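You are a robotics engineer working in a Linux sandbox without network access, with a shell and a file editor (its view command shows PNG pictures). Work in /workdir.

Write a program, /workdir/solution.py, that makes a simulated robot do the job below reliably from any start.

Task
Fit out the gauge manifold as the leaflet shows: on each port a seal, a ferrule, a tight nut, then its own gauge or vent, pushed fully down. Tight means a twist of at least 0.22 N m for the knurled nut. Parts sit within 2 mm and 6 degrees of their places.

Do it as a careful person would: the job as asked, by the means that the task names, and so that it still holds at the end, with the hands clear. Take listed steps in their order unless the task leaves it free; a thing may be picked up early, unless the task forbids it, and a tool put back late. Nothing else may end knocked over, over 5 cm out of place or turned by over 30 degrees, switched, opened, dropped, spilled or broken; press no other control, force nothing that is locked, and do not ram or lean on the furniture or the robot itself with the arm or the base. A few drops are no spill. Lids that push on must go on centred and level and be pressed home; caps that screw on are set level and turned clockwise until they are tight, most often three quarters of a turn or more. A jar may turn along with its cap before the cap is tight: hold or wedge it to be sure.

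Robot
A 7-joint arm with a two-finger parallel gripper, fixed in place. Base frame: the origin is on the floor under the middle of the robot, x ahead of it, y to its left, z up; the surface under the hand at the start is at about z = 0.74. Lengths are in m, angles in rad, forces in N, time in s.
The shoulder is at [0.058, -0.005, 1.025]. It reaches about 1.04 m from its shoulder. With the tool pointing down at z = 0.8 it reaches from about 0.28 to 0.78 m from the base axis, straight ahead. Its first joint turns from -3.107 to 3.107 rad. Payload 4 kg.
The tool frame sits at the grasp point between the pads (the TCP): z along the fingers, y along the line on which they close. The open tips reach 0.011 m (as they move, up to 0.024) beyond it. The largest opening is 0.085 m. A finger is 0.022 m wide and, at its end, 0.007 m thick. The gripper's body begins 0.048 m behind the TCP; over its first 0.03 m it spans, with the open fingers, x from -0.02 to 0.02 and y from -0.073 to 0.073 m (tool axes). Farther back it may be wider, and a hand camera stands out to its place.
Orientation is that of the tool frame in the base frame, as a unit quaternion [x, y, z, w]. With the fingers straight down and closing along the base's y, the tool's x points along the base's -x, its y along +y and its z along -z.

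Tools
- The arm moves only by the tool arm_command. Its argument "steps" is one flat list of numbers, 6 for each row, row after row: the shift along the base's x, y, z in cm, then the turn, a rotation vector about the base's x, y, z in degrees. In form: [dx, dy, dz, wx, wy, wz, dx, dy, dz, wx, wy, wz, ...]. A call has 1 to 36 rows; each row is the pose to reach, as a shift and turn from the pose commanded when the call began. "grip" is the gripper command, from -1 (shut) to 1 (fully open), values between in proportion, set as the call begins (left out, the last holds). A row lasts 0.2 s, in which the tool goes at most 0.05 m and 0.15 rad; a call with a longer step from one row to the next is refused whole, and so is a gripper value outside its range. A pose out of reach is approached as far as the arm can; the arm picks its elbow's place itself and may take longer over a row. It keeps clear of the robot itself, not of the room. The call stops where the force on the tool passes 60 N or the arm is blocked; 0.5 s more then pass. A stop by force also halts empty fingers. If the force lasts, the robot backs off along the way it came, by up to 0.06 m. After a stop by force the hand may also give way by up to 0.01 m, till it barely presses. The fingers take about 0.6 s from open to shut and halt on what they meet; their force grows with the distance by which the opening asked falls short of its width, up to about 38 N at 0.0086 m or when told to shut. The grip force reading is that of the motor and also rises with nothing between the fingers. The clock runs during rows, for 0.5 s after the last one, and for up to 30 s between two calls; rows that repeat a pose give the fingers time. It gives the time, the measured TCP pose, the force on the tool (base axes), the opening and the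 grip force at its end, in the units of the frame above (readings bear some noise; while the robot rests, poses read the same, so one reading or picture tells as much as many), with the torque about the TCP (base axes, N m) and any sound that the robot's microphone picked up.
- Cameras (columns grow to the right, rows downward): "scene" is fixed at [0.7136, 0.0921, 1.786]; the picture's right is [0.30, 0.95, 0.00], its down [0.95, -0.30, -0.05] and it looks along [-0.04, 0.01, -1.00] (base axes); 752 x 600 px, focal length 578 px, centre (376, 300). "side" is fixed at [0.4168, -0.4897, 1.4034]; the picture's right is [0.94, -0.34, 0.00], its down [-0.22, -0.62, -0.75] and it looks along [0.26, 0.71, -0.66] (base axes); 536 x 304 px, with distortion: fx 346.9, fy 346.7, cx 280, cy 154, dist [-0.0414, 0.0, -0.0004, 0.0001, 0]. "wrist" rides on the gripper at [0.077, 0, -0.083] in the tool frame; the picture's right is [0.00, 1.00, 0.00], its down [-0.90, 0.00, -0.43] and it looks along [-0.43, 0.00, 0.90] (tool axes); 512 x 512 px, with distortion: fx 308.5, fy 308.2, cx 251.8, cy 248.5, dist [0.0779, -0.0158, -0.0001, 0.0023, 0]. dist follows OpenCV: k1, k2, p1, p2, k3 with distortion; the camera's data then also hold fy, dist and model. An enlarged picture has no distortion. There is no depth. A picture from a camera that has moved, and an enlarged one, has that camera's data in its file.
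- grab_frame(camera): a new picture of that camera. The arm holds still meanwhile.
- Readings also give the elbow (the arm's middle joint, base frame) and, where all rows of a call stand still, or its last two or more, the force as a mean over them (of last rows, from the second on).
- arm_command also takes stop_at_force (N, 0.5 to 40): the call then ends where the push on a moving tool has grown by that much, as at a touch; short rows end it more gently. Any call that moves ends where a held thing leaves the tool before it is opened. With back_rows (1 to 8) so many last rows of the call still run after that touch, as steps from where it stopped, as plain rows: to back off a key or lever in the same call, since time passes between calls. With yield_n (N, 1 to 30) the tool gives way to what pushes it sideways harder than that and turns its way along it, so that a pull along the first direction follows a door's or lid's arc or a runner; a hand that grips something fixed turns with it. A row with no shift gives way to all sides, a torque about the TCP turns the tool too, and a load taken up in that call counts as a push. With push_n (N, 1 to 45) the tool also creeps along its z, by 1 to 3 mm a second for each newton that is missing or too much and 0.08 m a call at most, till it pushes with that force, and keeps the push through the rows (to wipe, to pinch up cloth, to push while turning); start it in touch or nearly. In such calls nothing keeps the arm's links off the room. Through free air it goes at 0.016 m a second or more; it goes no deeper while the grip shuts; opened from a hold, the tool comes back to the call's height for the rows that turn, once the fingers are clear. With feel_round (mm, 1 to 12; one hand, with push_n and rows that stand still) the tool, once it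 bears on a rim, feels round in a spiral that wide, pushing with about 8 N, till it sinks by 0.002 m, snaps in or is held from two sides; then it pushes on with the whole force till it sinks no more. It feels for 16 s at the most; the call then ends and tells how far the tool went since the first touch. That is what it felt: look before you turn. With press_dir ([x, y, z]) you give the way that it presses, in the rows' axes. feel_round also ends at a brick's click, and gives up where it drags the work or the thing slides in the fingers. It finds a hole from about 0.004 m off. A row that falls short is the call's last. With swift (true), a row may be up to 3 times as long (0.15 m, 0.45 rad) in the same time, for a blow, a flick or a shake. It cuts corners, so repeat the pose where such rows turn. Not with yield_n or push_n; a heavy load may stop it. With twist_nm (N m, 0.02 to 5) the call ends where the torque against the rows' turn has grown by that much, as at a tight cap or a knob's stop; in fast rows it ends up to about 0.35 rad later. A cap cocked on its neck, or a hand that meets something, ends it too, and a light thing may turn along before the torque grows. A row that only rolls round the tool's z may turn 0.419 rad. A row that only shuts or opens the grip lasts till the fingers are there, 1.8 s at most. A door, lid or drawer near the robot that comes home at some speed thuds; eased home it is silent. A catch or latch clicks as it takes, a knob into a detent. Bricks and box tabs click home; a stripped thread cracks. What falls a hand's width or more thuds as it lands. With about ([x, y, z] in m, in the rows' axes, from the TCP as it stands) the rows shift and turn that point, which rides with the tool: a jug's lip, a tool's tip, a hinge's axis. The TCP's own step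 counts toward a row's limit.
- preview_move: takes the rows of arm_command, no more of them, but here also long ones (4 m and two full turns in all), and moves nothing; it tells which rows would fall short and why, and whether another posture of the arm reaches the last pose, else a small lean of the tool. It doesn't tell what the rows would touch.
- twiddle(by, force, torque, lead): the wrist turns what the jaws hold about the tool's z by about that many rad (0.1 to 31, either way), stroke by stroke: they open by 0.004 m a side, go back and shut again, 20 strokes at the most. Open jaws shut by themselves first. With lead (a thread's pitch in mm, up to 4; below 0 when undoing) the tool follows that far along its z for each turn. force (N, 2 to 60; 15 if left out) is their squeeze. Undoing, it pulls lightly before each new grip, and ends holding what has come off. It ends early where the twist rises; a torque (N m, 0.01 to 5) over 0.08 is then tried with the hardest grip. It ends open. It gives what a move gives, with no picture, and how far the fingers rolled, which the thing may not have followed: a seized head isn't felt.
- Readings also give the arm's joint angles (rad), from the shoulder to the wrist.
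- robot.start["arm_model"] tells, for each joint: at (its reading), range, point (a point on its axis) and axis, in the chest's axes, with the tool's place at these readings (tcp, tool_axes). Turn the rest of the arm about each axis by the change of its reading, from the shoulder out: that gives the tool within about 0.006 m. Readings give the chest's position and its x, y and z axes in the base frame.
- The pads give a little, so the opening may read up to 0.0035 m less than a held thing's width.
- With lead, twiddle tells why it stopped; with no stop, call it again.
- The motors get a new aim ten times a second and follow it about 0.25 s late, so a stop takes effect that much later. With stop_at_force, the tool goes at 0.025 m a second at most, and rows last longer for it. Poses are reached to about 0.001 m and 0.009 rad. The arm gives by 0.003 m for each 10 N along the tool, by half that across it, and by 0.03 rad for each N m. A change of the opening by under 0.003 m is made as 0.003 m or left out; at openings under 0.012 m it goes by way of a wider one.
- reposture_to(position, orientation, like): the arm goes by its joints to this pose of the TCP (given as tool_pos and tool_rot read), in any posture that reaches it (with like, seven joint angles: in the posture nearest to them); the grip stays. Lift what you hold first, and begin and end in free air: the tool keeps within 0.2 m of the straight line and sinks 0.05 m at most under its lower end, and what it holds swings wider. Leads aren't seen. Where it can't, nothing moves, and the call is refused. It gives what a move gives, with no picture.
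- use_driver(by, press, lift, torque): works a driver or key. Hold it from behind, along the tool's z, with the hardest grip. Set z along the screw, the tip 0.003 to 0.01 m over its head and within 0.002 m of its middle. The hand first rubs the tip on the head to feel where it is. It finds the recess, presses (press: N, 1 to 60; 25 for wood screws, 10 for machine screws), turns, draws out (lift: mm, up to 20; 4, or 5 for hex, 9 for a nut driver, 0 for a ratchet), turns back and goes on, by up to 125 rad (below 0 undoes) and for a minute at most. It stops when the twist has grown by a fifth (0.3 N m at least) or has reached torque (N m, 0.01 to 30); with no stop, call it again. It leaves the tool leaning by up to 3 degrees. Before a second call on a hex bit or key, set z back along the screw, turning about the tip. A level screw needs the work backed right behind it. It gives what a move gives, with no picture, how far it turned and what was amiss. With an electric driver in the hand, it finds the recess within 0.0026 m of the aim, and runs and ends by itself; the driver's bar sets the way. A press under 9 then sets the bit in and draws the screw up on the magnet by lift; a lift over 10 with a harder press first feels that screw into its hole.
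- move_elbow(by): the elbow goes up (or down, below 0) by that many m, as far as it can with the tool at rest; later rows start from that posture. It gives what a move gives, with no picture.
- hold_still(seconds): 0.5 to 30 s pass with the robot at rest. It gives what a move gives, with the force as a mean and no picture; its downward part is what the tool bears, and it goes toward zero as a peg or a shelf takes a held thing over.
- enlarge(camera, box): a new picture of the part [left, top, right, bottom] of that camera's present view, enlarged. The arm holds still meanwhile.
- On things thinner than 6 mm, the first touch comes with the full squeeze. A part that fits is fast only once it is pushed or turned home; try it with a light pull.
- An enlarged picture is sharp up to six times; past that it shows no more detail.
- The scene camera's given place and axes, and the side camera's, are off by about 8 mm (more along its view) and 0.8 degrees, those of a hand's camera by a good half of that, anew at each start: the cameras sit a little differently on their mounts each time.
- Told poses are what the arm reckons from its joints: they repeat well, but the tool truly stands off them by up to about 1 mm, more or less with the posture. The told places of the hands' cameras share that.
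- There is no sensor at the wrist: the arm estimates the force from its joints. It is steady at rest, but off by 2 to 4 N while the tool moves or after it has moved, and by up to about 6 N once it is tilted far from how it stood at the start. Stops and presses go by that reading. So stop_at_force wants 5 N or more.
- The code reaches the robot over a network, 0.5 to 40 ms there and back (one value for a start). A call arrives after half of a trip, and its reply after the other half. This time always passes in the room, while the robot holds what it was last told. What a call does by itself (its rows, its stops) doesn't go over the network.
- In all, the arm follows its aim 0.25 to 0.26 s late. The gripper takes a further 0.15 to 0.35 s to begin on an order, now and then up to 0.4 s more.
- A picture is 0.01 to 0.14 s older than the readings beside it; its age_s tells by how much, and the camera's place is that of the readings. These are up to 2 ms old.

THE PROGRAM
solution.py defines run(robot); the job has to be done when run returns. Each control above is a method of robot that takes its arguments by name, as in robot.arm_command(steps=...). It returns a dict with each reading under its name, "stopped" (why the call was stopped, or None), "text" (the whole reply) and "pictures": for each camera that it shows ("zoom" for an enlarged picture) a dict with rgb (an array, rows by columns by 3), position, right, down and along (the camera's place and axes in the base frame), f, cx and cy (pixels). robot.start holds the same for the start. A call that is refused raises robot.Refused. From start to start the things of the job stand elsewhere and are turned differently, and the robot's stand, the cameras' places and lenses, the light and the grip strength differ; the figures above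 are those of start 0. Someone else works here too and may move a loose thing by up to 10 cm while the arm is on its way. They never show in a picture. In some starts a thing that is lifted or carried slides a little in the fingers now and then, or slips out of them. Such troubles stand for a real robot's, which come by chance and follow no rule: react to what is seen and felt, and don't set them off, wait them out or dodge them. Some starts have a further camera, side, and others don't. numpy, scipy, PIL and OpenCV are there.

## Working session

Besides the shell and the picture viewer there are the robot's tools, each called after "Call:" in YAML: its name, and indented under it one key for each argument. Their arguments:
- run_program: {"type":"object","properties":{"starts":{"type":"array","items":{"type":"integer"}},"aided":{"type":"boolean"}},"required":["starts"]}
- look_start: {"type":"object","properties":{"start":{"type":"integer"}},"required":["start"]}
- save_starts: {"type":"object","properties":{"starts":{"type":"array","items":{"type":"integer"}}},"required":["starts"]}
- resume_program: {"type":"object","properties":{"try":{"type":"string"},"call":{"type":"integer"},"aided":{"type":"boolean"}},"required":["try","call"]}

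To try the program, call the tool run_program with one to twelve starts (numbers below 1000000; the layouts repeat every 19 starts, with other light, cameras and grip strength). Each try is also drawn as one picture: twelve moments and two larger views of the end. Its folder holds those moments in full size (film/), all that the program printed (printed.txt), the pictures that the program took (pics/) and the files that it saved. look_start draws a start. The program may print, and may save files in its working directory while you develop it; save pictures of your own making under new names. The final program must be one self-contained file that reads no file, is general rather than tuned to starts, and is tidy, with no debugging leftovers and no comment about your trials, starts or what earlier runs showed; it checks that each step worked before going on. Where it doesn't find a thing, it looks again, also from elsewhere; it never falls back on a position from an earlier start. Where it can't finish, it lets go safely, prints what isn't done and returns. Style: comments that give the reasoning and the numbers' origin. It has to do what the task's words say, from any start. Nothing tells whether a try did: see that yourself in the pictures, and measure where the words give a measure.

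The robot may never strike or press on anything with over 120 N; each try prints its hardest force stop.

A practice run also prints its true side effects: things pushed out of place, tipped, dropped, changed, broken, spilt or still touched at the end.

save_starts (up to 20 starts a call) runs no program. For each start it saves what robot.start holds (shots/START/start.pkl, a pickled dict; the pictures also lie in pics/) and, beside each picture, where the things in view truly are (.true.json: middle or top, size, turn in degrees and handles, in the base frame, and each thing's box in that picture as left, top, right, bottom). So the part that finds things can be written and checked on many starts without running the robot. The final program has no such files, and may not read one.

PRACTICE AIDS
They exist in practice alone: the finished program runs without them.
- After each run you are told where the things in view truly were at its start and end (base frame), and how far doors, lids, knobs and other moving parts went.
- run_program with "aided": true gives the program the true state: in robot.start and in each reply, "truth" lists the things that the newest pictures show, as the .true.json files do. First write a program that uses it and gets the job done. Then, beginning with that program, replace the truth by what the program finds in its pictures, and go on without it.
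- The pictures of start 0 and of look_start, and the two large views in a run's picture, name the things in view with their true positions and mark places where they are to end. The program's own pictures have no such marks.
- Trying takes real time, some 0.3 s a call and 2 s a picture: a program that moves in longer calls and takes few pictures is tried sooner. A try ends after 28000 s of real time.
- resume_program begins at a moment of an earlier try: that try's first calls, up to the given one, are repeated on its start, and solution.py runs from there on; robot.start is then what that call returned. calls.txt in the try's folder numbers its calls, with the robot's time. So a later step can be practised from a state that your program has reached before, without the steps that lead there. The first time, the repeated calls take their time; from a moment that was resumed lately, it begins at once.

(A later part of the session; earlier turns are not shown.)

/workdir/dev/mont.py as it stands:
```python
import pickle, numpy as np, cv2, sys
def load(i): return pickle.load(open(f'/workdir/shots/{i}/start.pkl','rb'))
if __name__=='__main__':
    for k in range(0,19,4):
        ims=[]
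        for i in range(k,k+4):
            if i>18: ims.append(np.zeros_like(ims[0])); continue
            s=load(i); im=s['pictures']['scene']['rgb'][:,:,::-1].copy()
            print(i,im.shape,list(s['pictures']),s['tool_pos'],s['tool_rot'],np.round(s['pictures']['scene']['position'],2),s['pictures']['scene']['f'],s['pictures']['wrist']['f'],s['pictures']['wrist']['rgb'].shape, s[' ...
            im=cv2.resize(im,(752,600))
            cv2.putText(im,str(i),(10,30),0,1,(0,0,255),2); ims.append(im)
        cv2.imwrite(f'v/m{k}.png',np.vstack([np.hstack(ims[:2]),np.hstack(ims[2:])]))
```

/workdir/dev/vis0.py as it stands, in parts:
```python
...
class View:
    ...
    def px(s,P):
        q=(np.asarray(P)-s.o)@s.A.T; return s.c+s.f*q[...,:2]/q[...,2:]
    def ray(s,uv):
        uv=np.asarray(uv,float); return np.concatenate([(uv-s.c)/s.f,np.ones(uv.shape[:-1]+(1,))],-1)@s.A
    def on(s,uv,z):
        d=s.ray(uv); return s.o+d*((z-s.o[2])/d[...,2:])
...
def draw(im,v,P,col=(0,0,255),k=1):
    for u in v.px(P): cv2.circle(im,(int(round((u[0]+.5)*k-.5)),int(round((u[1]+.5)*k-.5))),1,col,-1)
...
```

Call:
save_starts:
  starts: [38,39,40,41,42,43,44,45,46,47,48,49,50,51,52,53,54,55,56]

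```text
shots/38: start.pkl, pics/000_scene.true.json, pics/000_wrist.true.json, pics/000_side.true.json
shots/39: start.pkl, pics/000_scene.true.json, pics/000_wrist.true.json, pics/000_side.true.json
shots/40: start.pkl, pics/000_scene.true.json, pics/000_wrist.true.json, pics/000_side.true.json
shots/41: start.pkl, pics/000_scene.true.json, pics/000_wrist.true.json, pics/000_side.true.json
shots/42: start.pkl, pics/000_scene.true.json, pics/000_wrist.true.json, pics/000_side.true.json
shots/43: start.pkl, pics/000_scene.true.json, pics/000_wrist.true.json, pics/000_side.true.json
shots/44: start.pkl, pics/000_scene.true.json, pics/000_wrist.true.json, pics/000_side.true.json
shots/45: start.pkl, pics/000_scene.true.json, pics/000_wrist.true.json, pics/000_side.true.json
shots/46: start.pkl, pics/000_scene.true.json, pics/000_wrist.true.json, pics/000_side.true.json
shots/47: start.pkl, pics/000_scene.true.json, pics/000_wrist.true.json, pics/000_side.true.json
shots/48: start.pkl, pics/000_scene.true.json, pics/000_wrist.true.json, pics/000_side.true.json
shots/49: start.pkl, pics/000_scene.true.json, pics/000_wrist.true.json, pics/000_side.true.json
shots/50: start.pkl, pics/000_scene.true.json, pics/000_wrist.true.json, pics/000_side.true.json
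shots/51: start.pkl, pics/000_scene.true.json, pics/000_wrist.true.json, pics/000_side.true.json
shots/52: start.pkl, pics/000_scene.true.json, pics/000_wrist.true.json, pics/000_side.true.json
shots/53: start.pkl, pics/000_scene.true.json, pics/000_wrist.true.json, pics/000_side.true.json
shots/54: start.pkl, pics/000_scene.true.json, pics/000_wrist.true.json, pics/000_side.true.json
shots/55: start.pkl, pics/000_scene.true.json, pics/000_wrist.true.json, pics/000_side.true.json
shots/56: start.pkl, pics/000_scene.true.json, pics/000_wrist.true.json, pics/000_side.true.json
```

```bash
cd /workdir; cat > dev/q.py <<'E'
import sys,json; sys.path.insert(0,'dev')
from mont import *
for i in [0,19,38,3,22,41,12,31,50]:
    s=load(i); t=json.load(open(f'shots/{i}/pics/000_scene.true.json'))['things']
    p=s['pictures']['scene']
    print(i,list(s['pictures']),s['tool_pos'],p['position'],p['f'],[x['centre'] for x in t if x['name'] in('vent fitting','thermal gauge')])
ims=[cv2.resize(load(i)['pictures']['scene']['rgb'][:,:,::-1],(376,300),interpolation=cv2.INTER_AREA) for i in range(19,39)]
cv2.imwrite('v/a.png',np.vstack([np.hstack(ims[i:i+4]) for i in range(0,20,4)]))
E
python3 dev/q.py
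```

```text
0 ['scene', 'wrist', 'side'] [0.4336, 0.1299, 1.0785] [0.7136 0.0921 1.786 ] 577.8 [[0.585, 0.206, 0.794], [0.812, 0.394, 0.786]]
19 ['scene', 'wrist', 'side'] [0.3941, 0.2506, 1.118] [4.6760e-01 1.3000e-03 1.7608e+00] 604.2 [[0.585, 0.206, 0.794], [0.812, 0.394, 0.786]]
38 ['scene', 'wrist', 'side'] [0.5055, -0.1349, 1.0135] [0.2937 0.227  1.7361] 718.9 [[0.585, 0.206, 0.794], [0.812, 0.394, 0.786]]
3 ['scene', 'wrist', 'side'] [-0.0249, -0.3754, 1.0636] [ 0.2767 -0.1347  1.862 ] 619.1 [[0.844, -0.1, 0.794], [0.6, -0.395, 0.786]]
22 ['scene', 'wrist', 'side'] [0.1747, -0.3931, 1.0839] [ 0.4072 -0.0834  1.7601] 669.3 [[0.844, -0.1, 0.794], [0.6, -0.395, 0.786]]
41 ['scene', 'wrist', 'side'] [0.4642, -0.2741, 1.037] [0.3153 0.058  2.0747] 824.2 [[0.844, -0.1, 0.794], [0.6, -0.395, 0.786]]
12 ['scene', 'wrist', 'side'] [0.4599, 0.0144, 1.0618] [0.2063 0.3893 1.7992] 607.4 [[0.398, 0.524, 0.76], [0.344, 0.621, 0.754]]
31 ['scene', 'wrist', 'side'] [0.4395, -0.21, 1.0615] [0.0489 0.1871 2.152 ] 824.2 [[0.398, 0.524, 0.76], [0.344, 0.621, 0.754]]
50 ['scene', 'wrist', 'side'] [0.4465, -0.1068, 1.0393] [0.4266 0.1568 1.8452] 653.3 [[0.398, 0.524, 0.76], [0.344, 0.621, 0.754]]
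```

View /workdir/v/a.png

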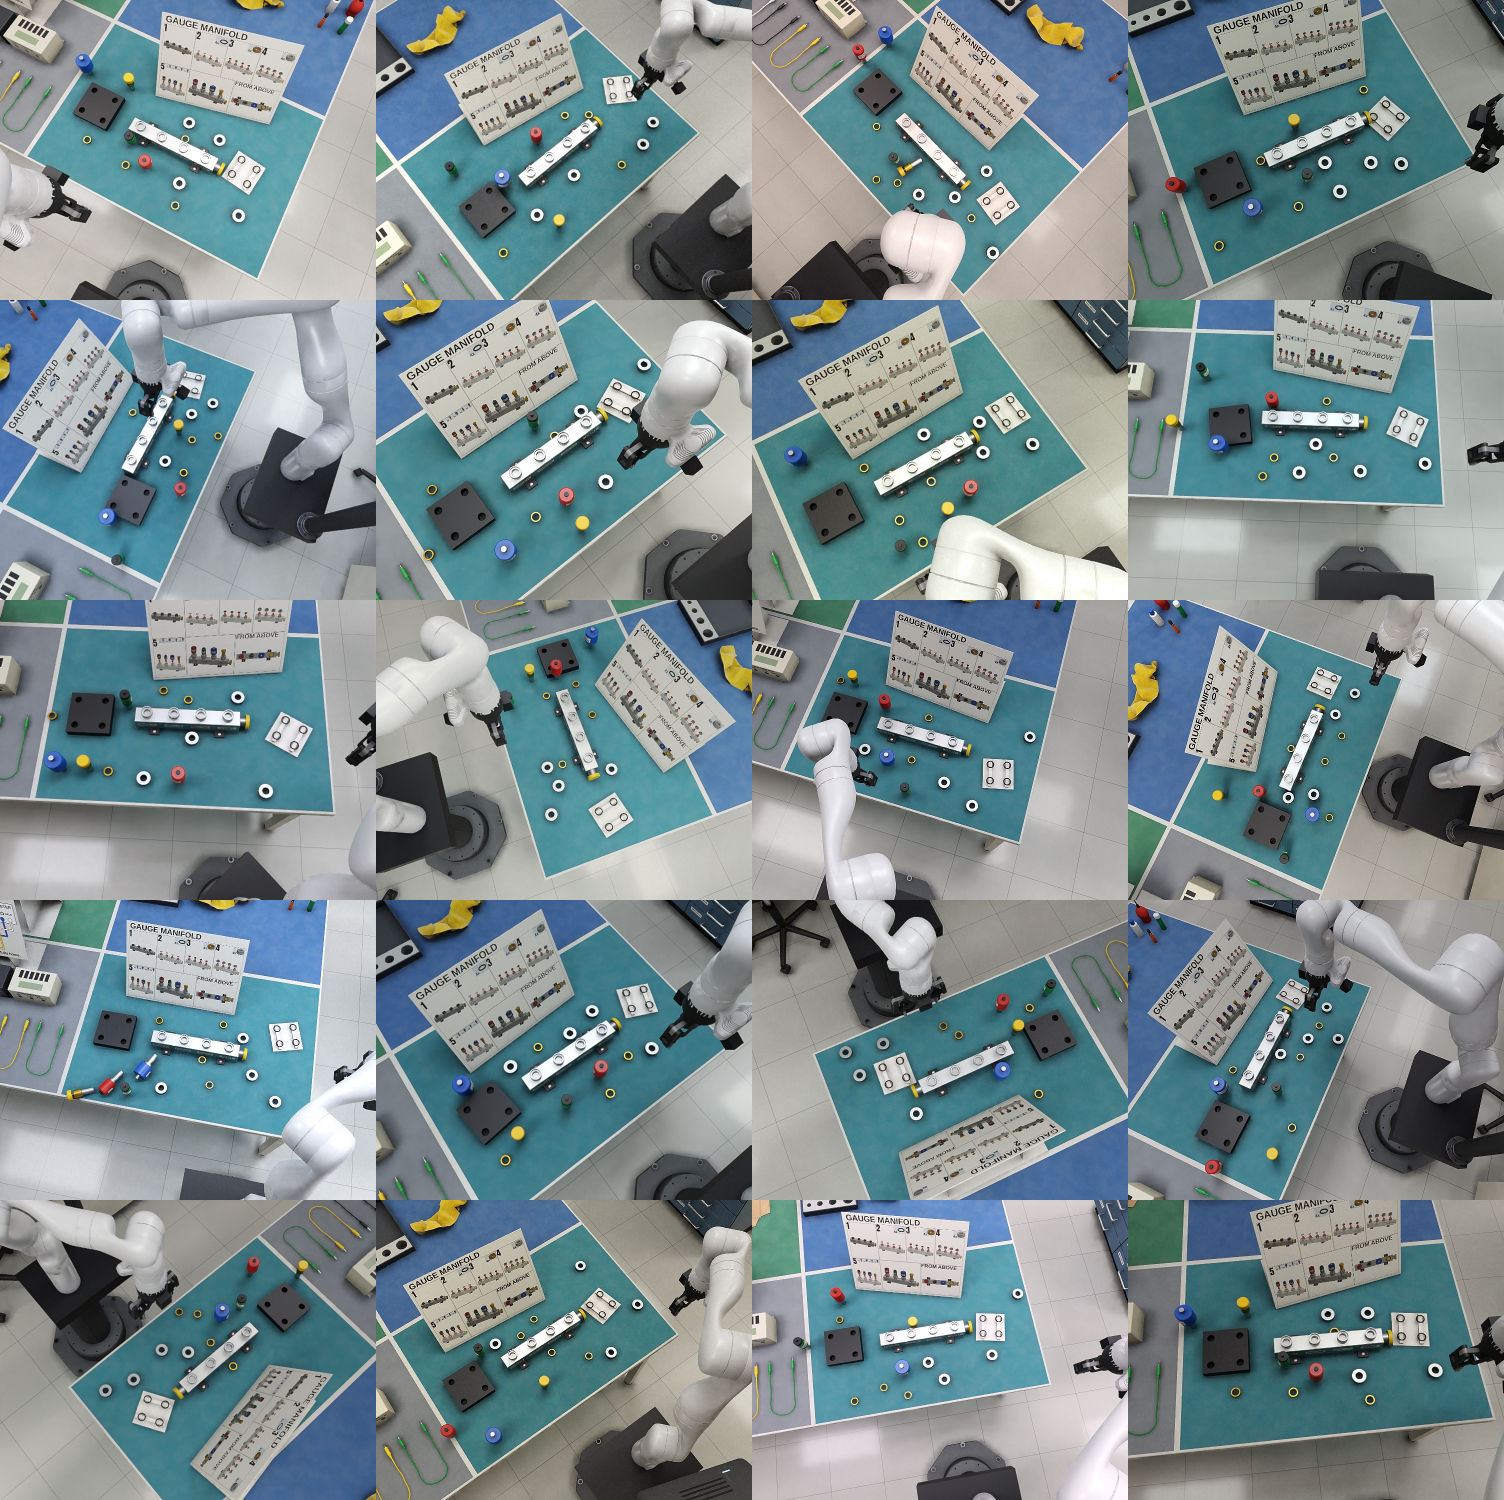

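```bash
cd /workdir; cat > dev/q.py <<'E'
import sys,json; sys.path.insert(0,'dev')
from mont import *
import collections
np.set_printoptions(precision=2,suppress=True,linewidth=200)
mats=[]
for i in range(57):
    s=load(i)
    for cam in ('scene','wrist'):
        rgb=s['pictures'][cam]['rgb']; hsv=cv2.cvtColor(rgb,cv2.COLOR_RGB2HSV_FULL).astype(float); h=hsv[...,0]*360/256
        m=(h>165)&(h<208)&(hsv[...,1]>80)&(hsv[...,2]>50)
        g=(hsv[...,1]<50)&(hsv[...,2]>130)
        if m.sum()<500: print(i,cam,'no mat'); continue
        mats.append([i,cam=='wrist',m.mean(),*np.median(rgb[m],0),*np.percentile(h[m],[5,50,95]),*np.percentile(hsv[...,1][m]/255,[5,50,95]),*np.median(rgb[g],0)])
mats=np.array(mats)
for w in (0,1):
    M=mats[mats[:,1]==w][:,2:]; print(np.percentile(M,[0,10,50,90,100],axis=0))
E
python3 dev/q.py
```

```text
[[  0.19  52.   102.   110.   177.19 180.   182.81   0.36   0.41   0.46 156.   152.   146.  ]
 [  0.2   58.   112.6  121.6  180.84 183.66 186.47   0.39   0.44   0.48 162.6  162.4  155.6 ]
 [  0.27  68.   130.   142.   187.03 188.44 189.84   0.45   0.5    0.54 179.   179.   172.  ]
 [  0.35  87.8  152.8  164.   191.25 192.66 194.06   0.49   0.54   0.58 200.   196.8  190.4 ]
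 [  0.4   94.   160.   178.   194.06 195.47 198.28   0.52   0.57   0.61 213.   210.   206.  ]]
[[  0.12  50.    98.   100.   172.97 175.78 178.59   0.34   0.41   0.46 147.   148.   138.  ]
 [  0.2   58.   111.   119.6  180.   182.81 185.62   0.38   0.44   0.48 155.6  158.6  150.  ]
 [  0.34  70.   128.   138.   187.03 188.44 189.84   0.44   0.49   0.54 176.   174.   169.  ]
 [  0.45  86.8  151.4  160.   189.84 191.81 195.47   0.5    0.55   0.59 199.4  194.   190.6 ]
 [  0.56  97.   168.   182.   195.47 196.88 206.72   0.55   0.6    0.64 225.   230.   227.  ]]
```

```bash
cd /workdir; cat > dev/q.py <<'E'
import sys; sys.path.insert(0,'dev')
from vis0 import *
FIX=np.array([3.99,-5.27,6.05,-4.3,-1.2,8.4])/1000
L=pickle.load(open('runs/013_start0/log.pkl','rb'))
def rect(v,z,c,yaw,hx,hy,s=0.0004,grid=0.02):
    a=np.array([np.cos(yaw),np.sin(yaw),0]); b=np.array([-np.sin(yaw),np.cos(yaw),0])
    X,Y=np.meshgrid(np.arange(-hx,hx,s),np.arange(hy,-hy,-s)); P=np.r_[c,z]+X[...,None]*a+Y[...,None]*b
    u=v.px(P).astype(np.float32); im=cv2.remap(v.rgb[:,:,::-1].copy(),u[...,0],u[...,1],cv2.INTER_CUBIC)
    for x in np.arange(-1,1,grid):
        for y in np.arange(-1,1,grid):
            p=(int(round((x+hx)/s)),int(round((hy-y)/s))); cv2.drawMarker(im,p,(0,0,255) if abs(x)>1e-6 and abs(y)>1e-6 else (255,0,255),0,5)
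    return im
v=View(L[5],FIX)
P=v.on(np.array([[661-512,108],[745-512,131],[829-512,155],[915-512,179]]),0.816); print(P,np.linalg.norm(np.diff(P,axis=0),axis=1))
c=P.mean(0)[:2]; d=P[0]-P[3]; yaw=np.arctan2(d[1],d[0]); print(c,np.degrees(yaw))
ims=[rect(v,z,c,yaw,0.22,0.07,0.0003) for z in (0.796,0.746)]
cv2.imwrite('v/a.png',np.vstack(ims))
# triangulate
def tri(obs):
    A=np.zeros((3,3)); b=np.zeros(3)
    for i,u in obs:
        v=View(L[i],FIX); d=v.ray(np.array(u,float)); d/=np.linalg.norm(d); M=np.eye(3)-np.outer(d,d); A+=M; b+=M@v.o
    return np.linalg.solve(A,b)
print('leaflet base R',tri([(7,(470,605-512)),(8,(826-512,696-512)),(9,(1294-1024,769-512))]))
print('leaflet base L',tri([(7,(201,590-512)),(8,(607-512,634-512)),(9,(1107-1024,649-512))]))
print('foot',tri([(8,(863-512,641-512)),(9,(1381-1024,698-512))]))
print('rack',[tri([(6,(a[0]-1024,a[1])),(7,(b[0],b[1]-512))]) for a,b in [((1294,55),(50,587)),((1394,127),(137,609)),((1321,229),(118,695)),((1220,157),(28,670))]])
print('board',[tri([(4,a),(7,(b[0],b[1]-512))]) for a,b in [((166,91),(410,681)),((264,87),(474,706)),((268,186),(446,771)),((170,190),(383,744))]])
print('FROM',tri([(8,(848-512,585-512)),(9,(1319-1024,640-512))]))
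E
python3 dev/q.py
```

```text
[[0.6819 0.2775 0.816 ]
 [0.6823 0.2006 0.816 ]
 [0.6819 0.1232 0.816 ]
 [0.6819 0.0439 0.816 ]] [0.0769 0.0774 0.0794]
[0.682  0.1613] 90.00234556277249
leaflet base R [ 0.9151 -0.1036  0.7447]
leaflet base L [0.8262 0.3109 0.741 ]
foot [ 1.0964 -0.0646  0.7462]
rack [array([0.7568, 0.5254, 0.7663]), array([0.7656, 0.3956, 0.753 ]), array([0.6302, 0.3924, 0.7425]), array([0.6261, 0.5245, 0.7642])]
board [array([ 0.7764, -0.0472,  0.7424]), array([ 0.7654, -0.1566,  0.7387]), array([ 0.6536, -0.1409,  0.7423]), array([ 0.6675, -0.0327,  0.7443])]
FROM [ 0.9388 -0.0957  0.8798]
```

View /workdir/v/a.png

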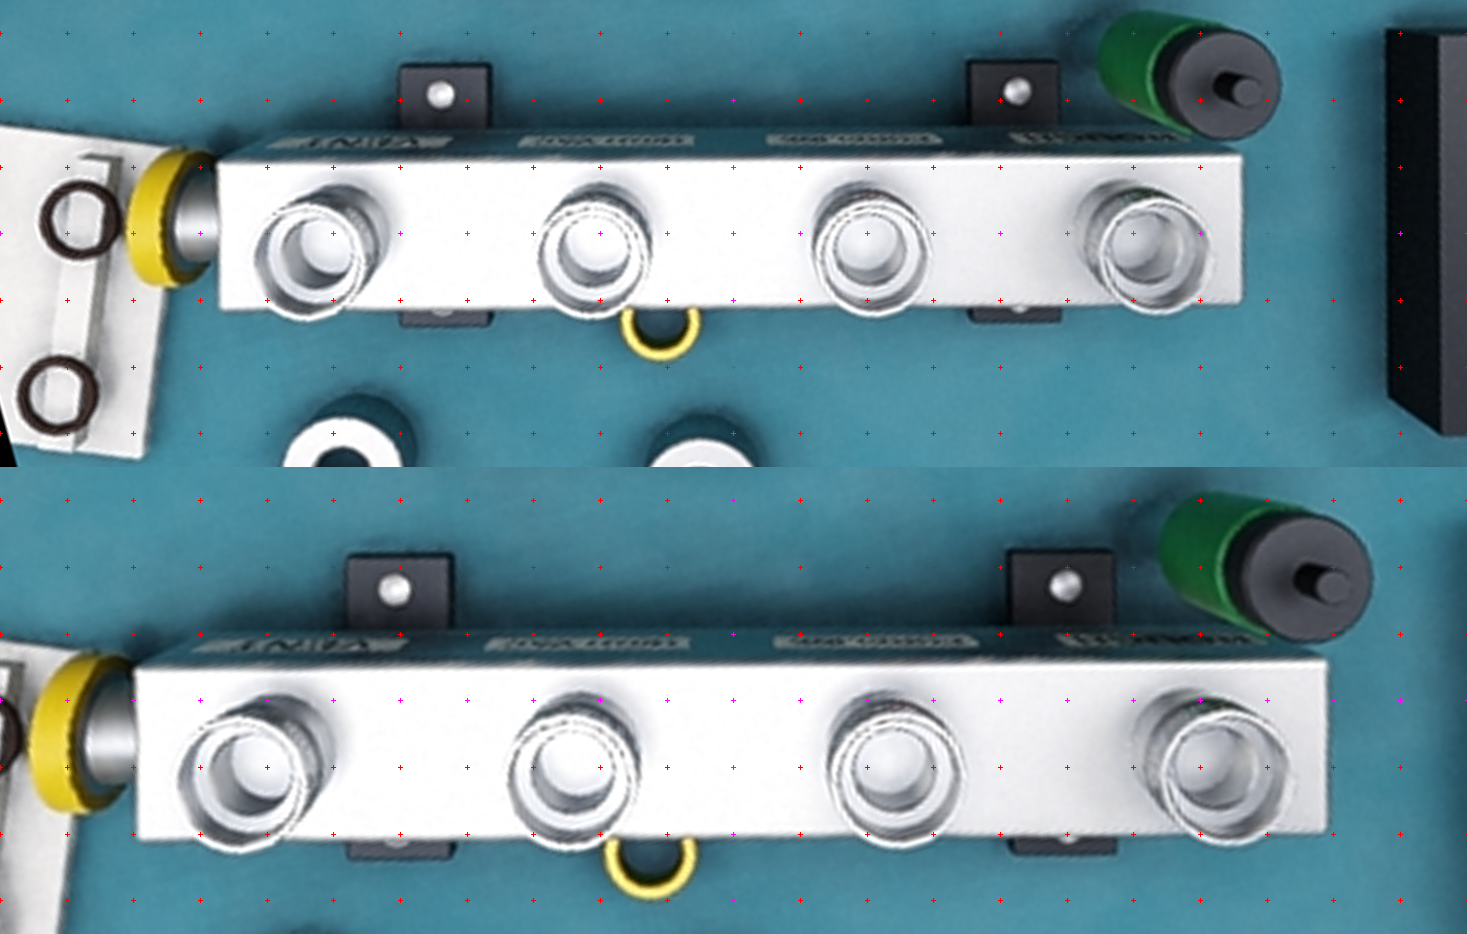

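```bash
cd /workdir; cat > dev/q.py <<'E'
import sys; sys.path.insert(0,'dev')
from vis0 import *
from mont import load
v=View(load(0)['pictures']['scene'])
a=v.on(np.array([513,351.]),0.74); b=v.on(np.array([308,467.]),0.74); print(a,b,np.linalg.norm(a-b))
t=(a-b)/np.linalg.norm(a-b); n=np.array([t[1],-t[0],0])
for z in (0.98,1.006,1.03): c=v.on(np.array([613,458.]),z); print(z,(c-a)@t,(c-a)@n)
v=View(load(12)['pictures']['scene'])
a=v.on(np.array([166,276.]),0.74); b=v.on(np.array([371,193.]),0.74); print(a,b,np.linalg.norm(a-b))
t=(a-b)/np.linalg.norm(a-b); n=np.array([t[1],-t[0],0])
for z in (0.98,1.006,1.03): c=v.on(np.array([79,130.]),z); d=v.on(np.array([330,39.]),z); print(z,(c-a)@t,(c-a)@n,(d-b)@t,(d-b)@n)
L=pickle.load(open('runs/013_start0/log.pkl','rb'))
FIX=np.array([3.99,-5.27,6.05,-4.3,-1.2,8.4])/1000
ims=[]
for i in (6,7,10):
    v=View(L[i],FIX); im=cv2.resize(v.rgb[:,:,::-1],None,fx=2,fy=2)
    for z,col in ((0.74,(0,0,255)),(0.77,(0,255,255))):
        for sx in (-1,1):
            for sy in (-1,1): draw(im,v,np.array([[0.693+sx*0.065,0.459+sy*0.065,z]]),col,2)
    u=(v.px(np.array([0.693,0.459,0.76]))*2).astype(int); im=cv2.copyMakeBorder(im,300,300,300,300,0); ims.append(im[u[1]+50:u[1]+550,u[0]+50:u[0]+550])
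cv2.imwrite('v/a.png',np.hstack(ims))
E
python3 dev/q.py
```

```text
[0.8305 0.3154 0.74  ] [ 0.9162 -0.0987  0.74  ] 0.4228480723989503
0.98 0.0021845225209945135 0.15826085204055443
1.006 -0.004175129043404486 0.14800328968683268
1.03 -0.010045576641311229 0.13853477059108973
[0.7627 0.562  0.74  ] [0.7583 0.1383 0.74  ] 0.42376755993100573
0.98 0.007375774316492467 0.17261166312474785 -0.004472322069661347 0.17307940562949614
1.006 0.0014759512755885172 0.14953327964374707 0.0034535471065320466 0.14998617680532708
1.03 -0.003970039223707434 0.12823015643051575 0.010769734038402866 0.1286693501984018
```

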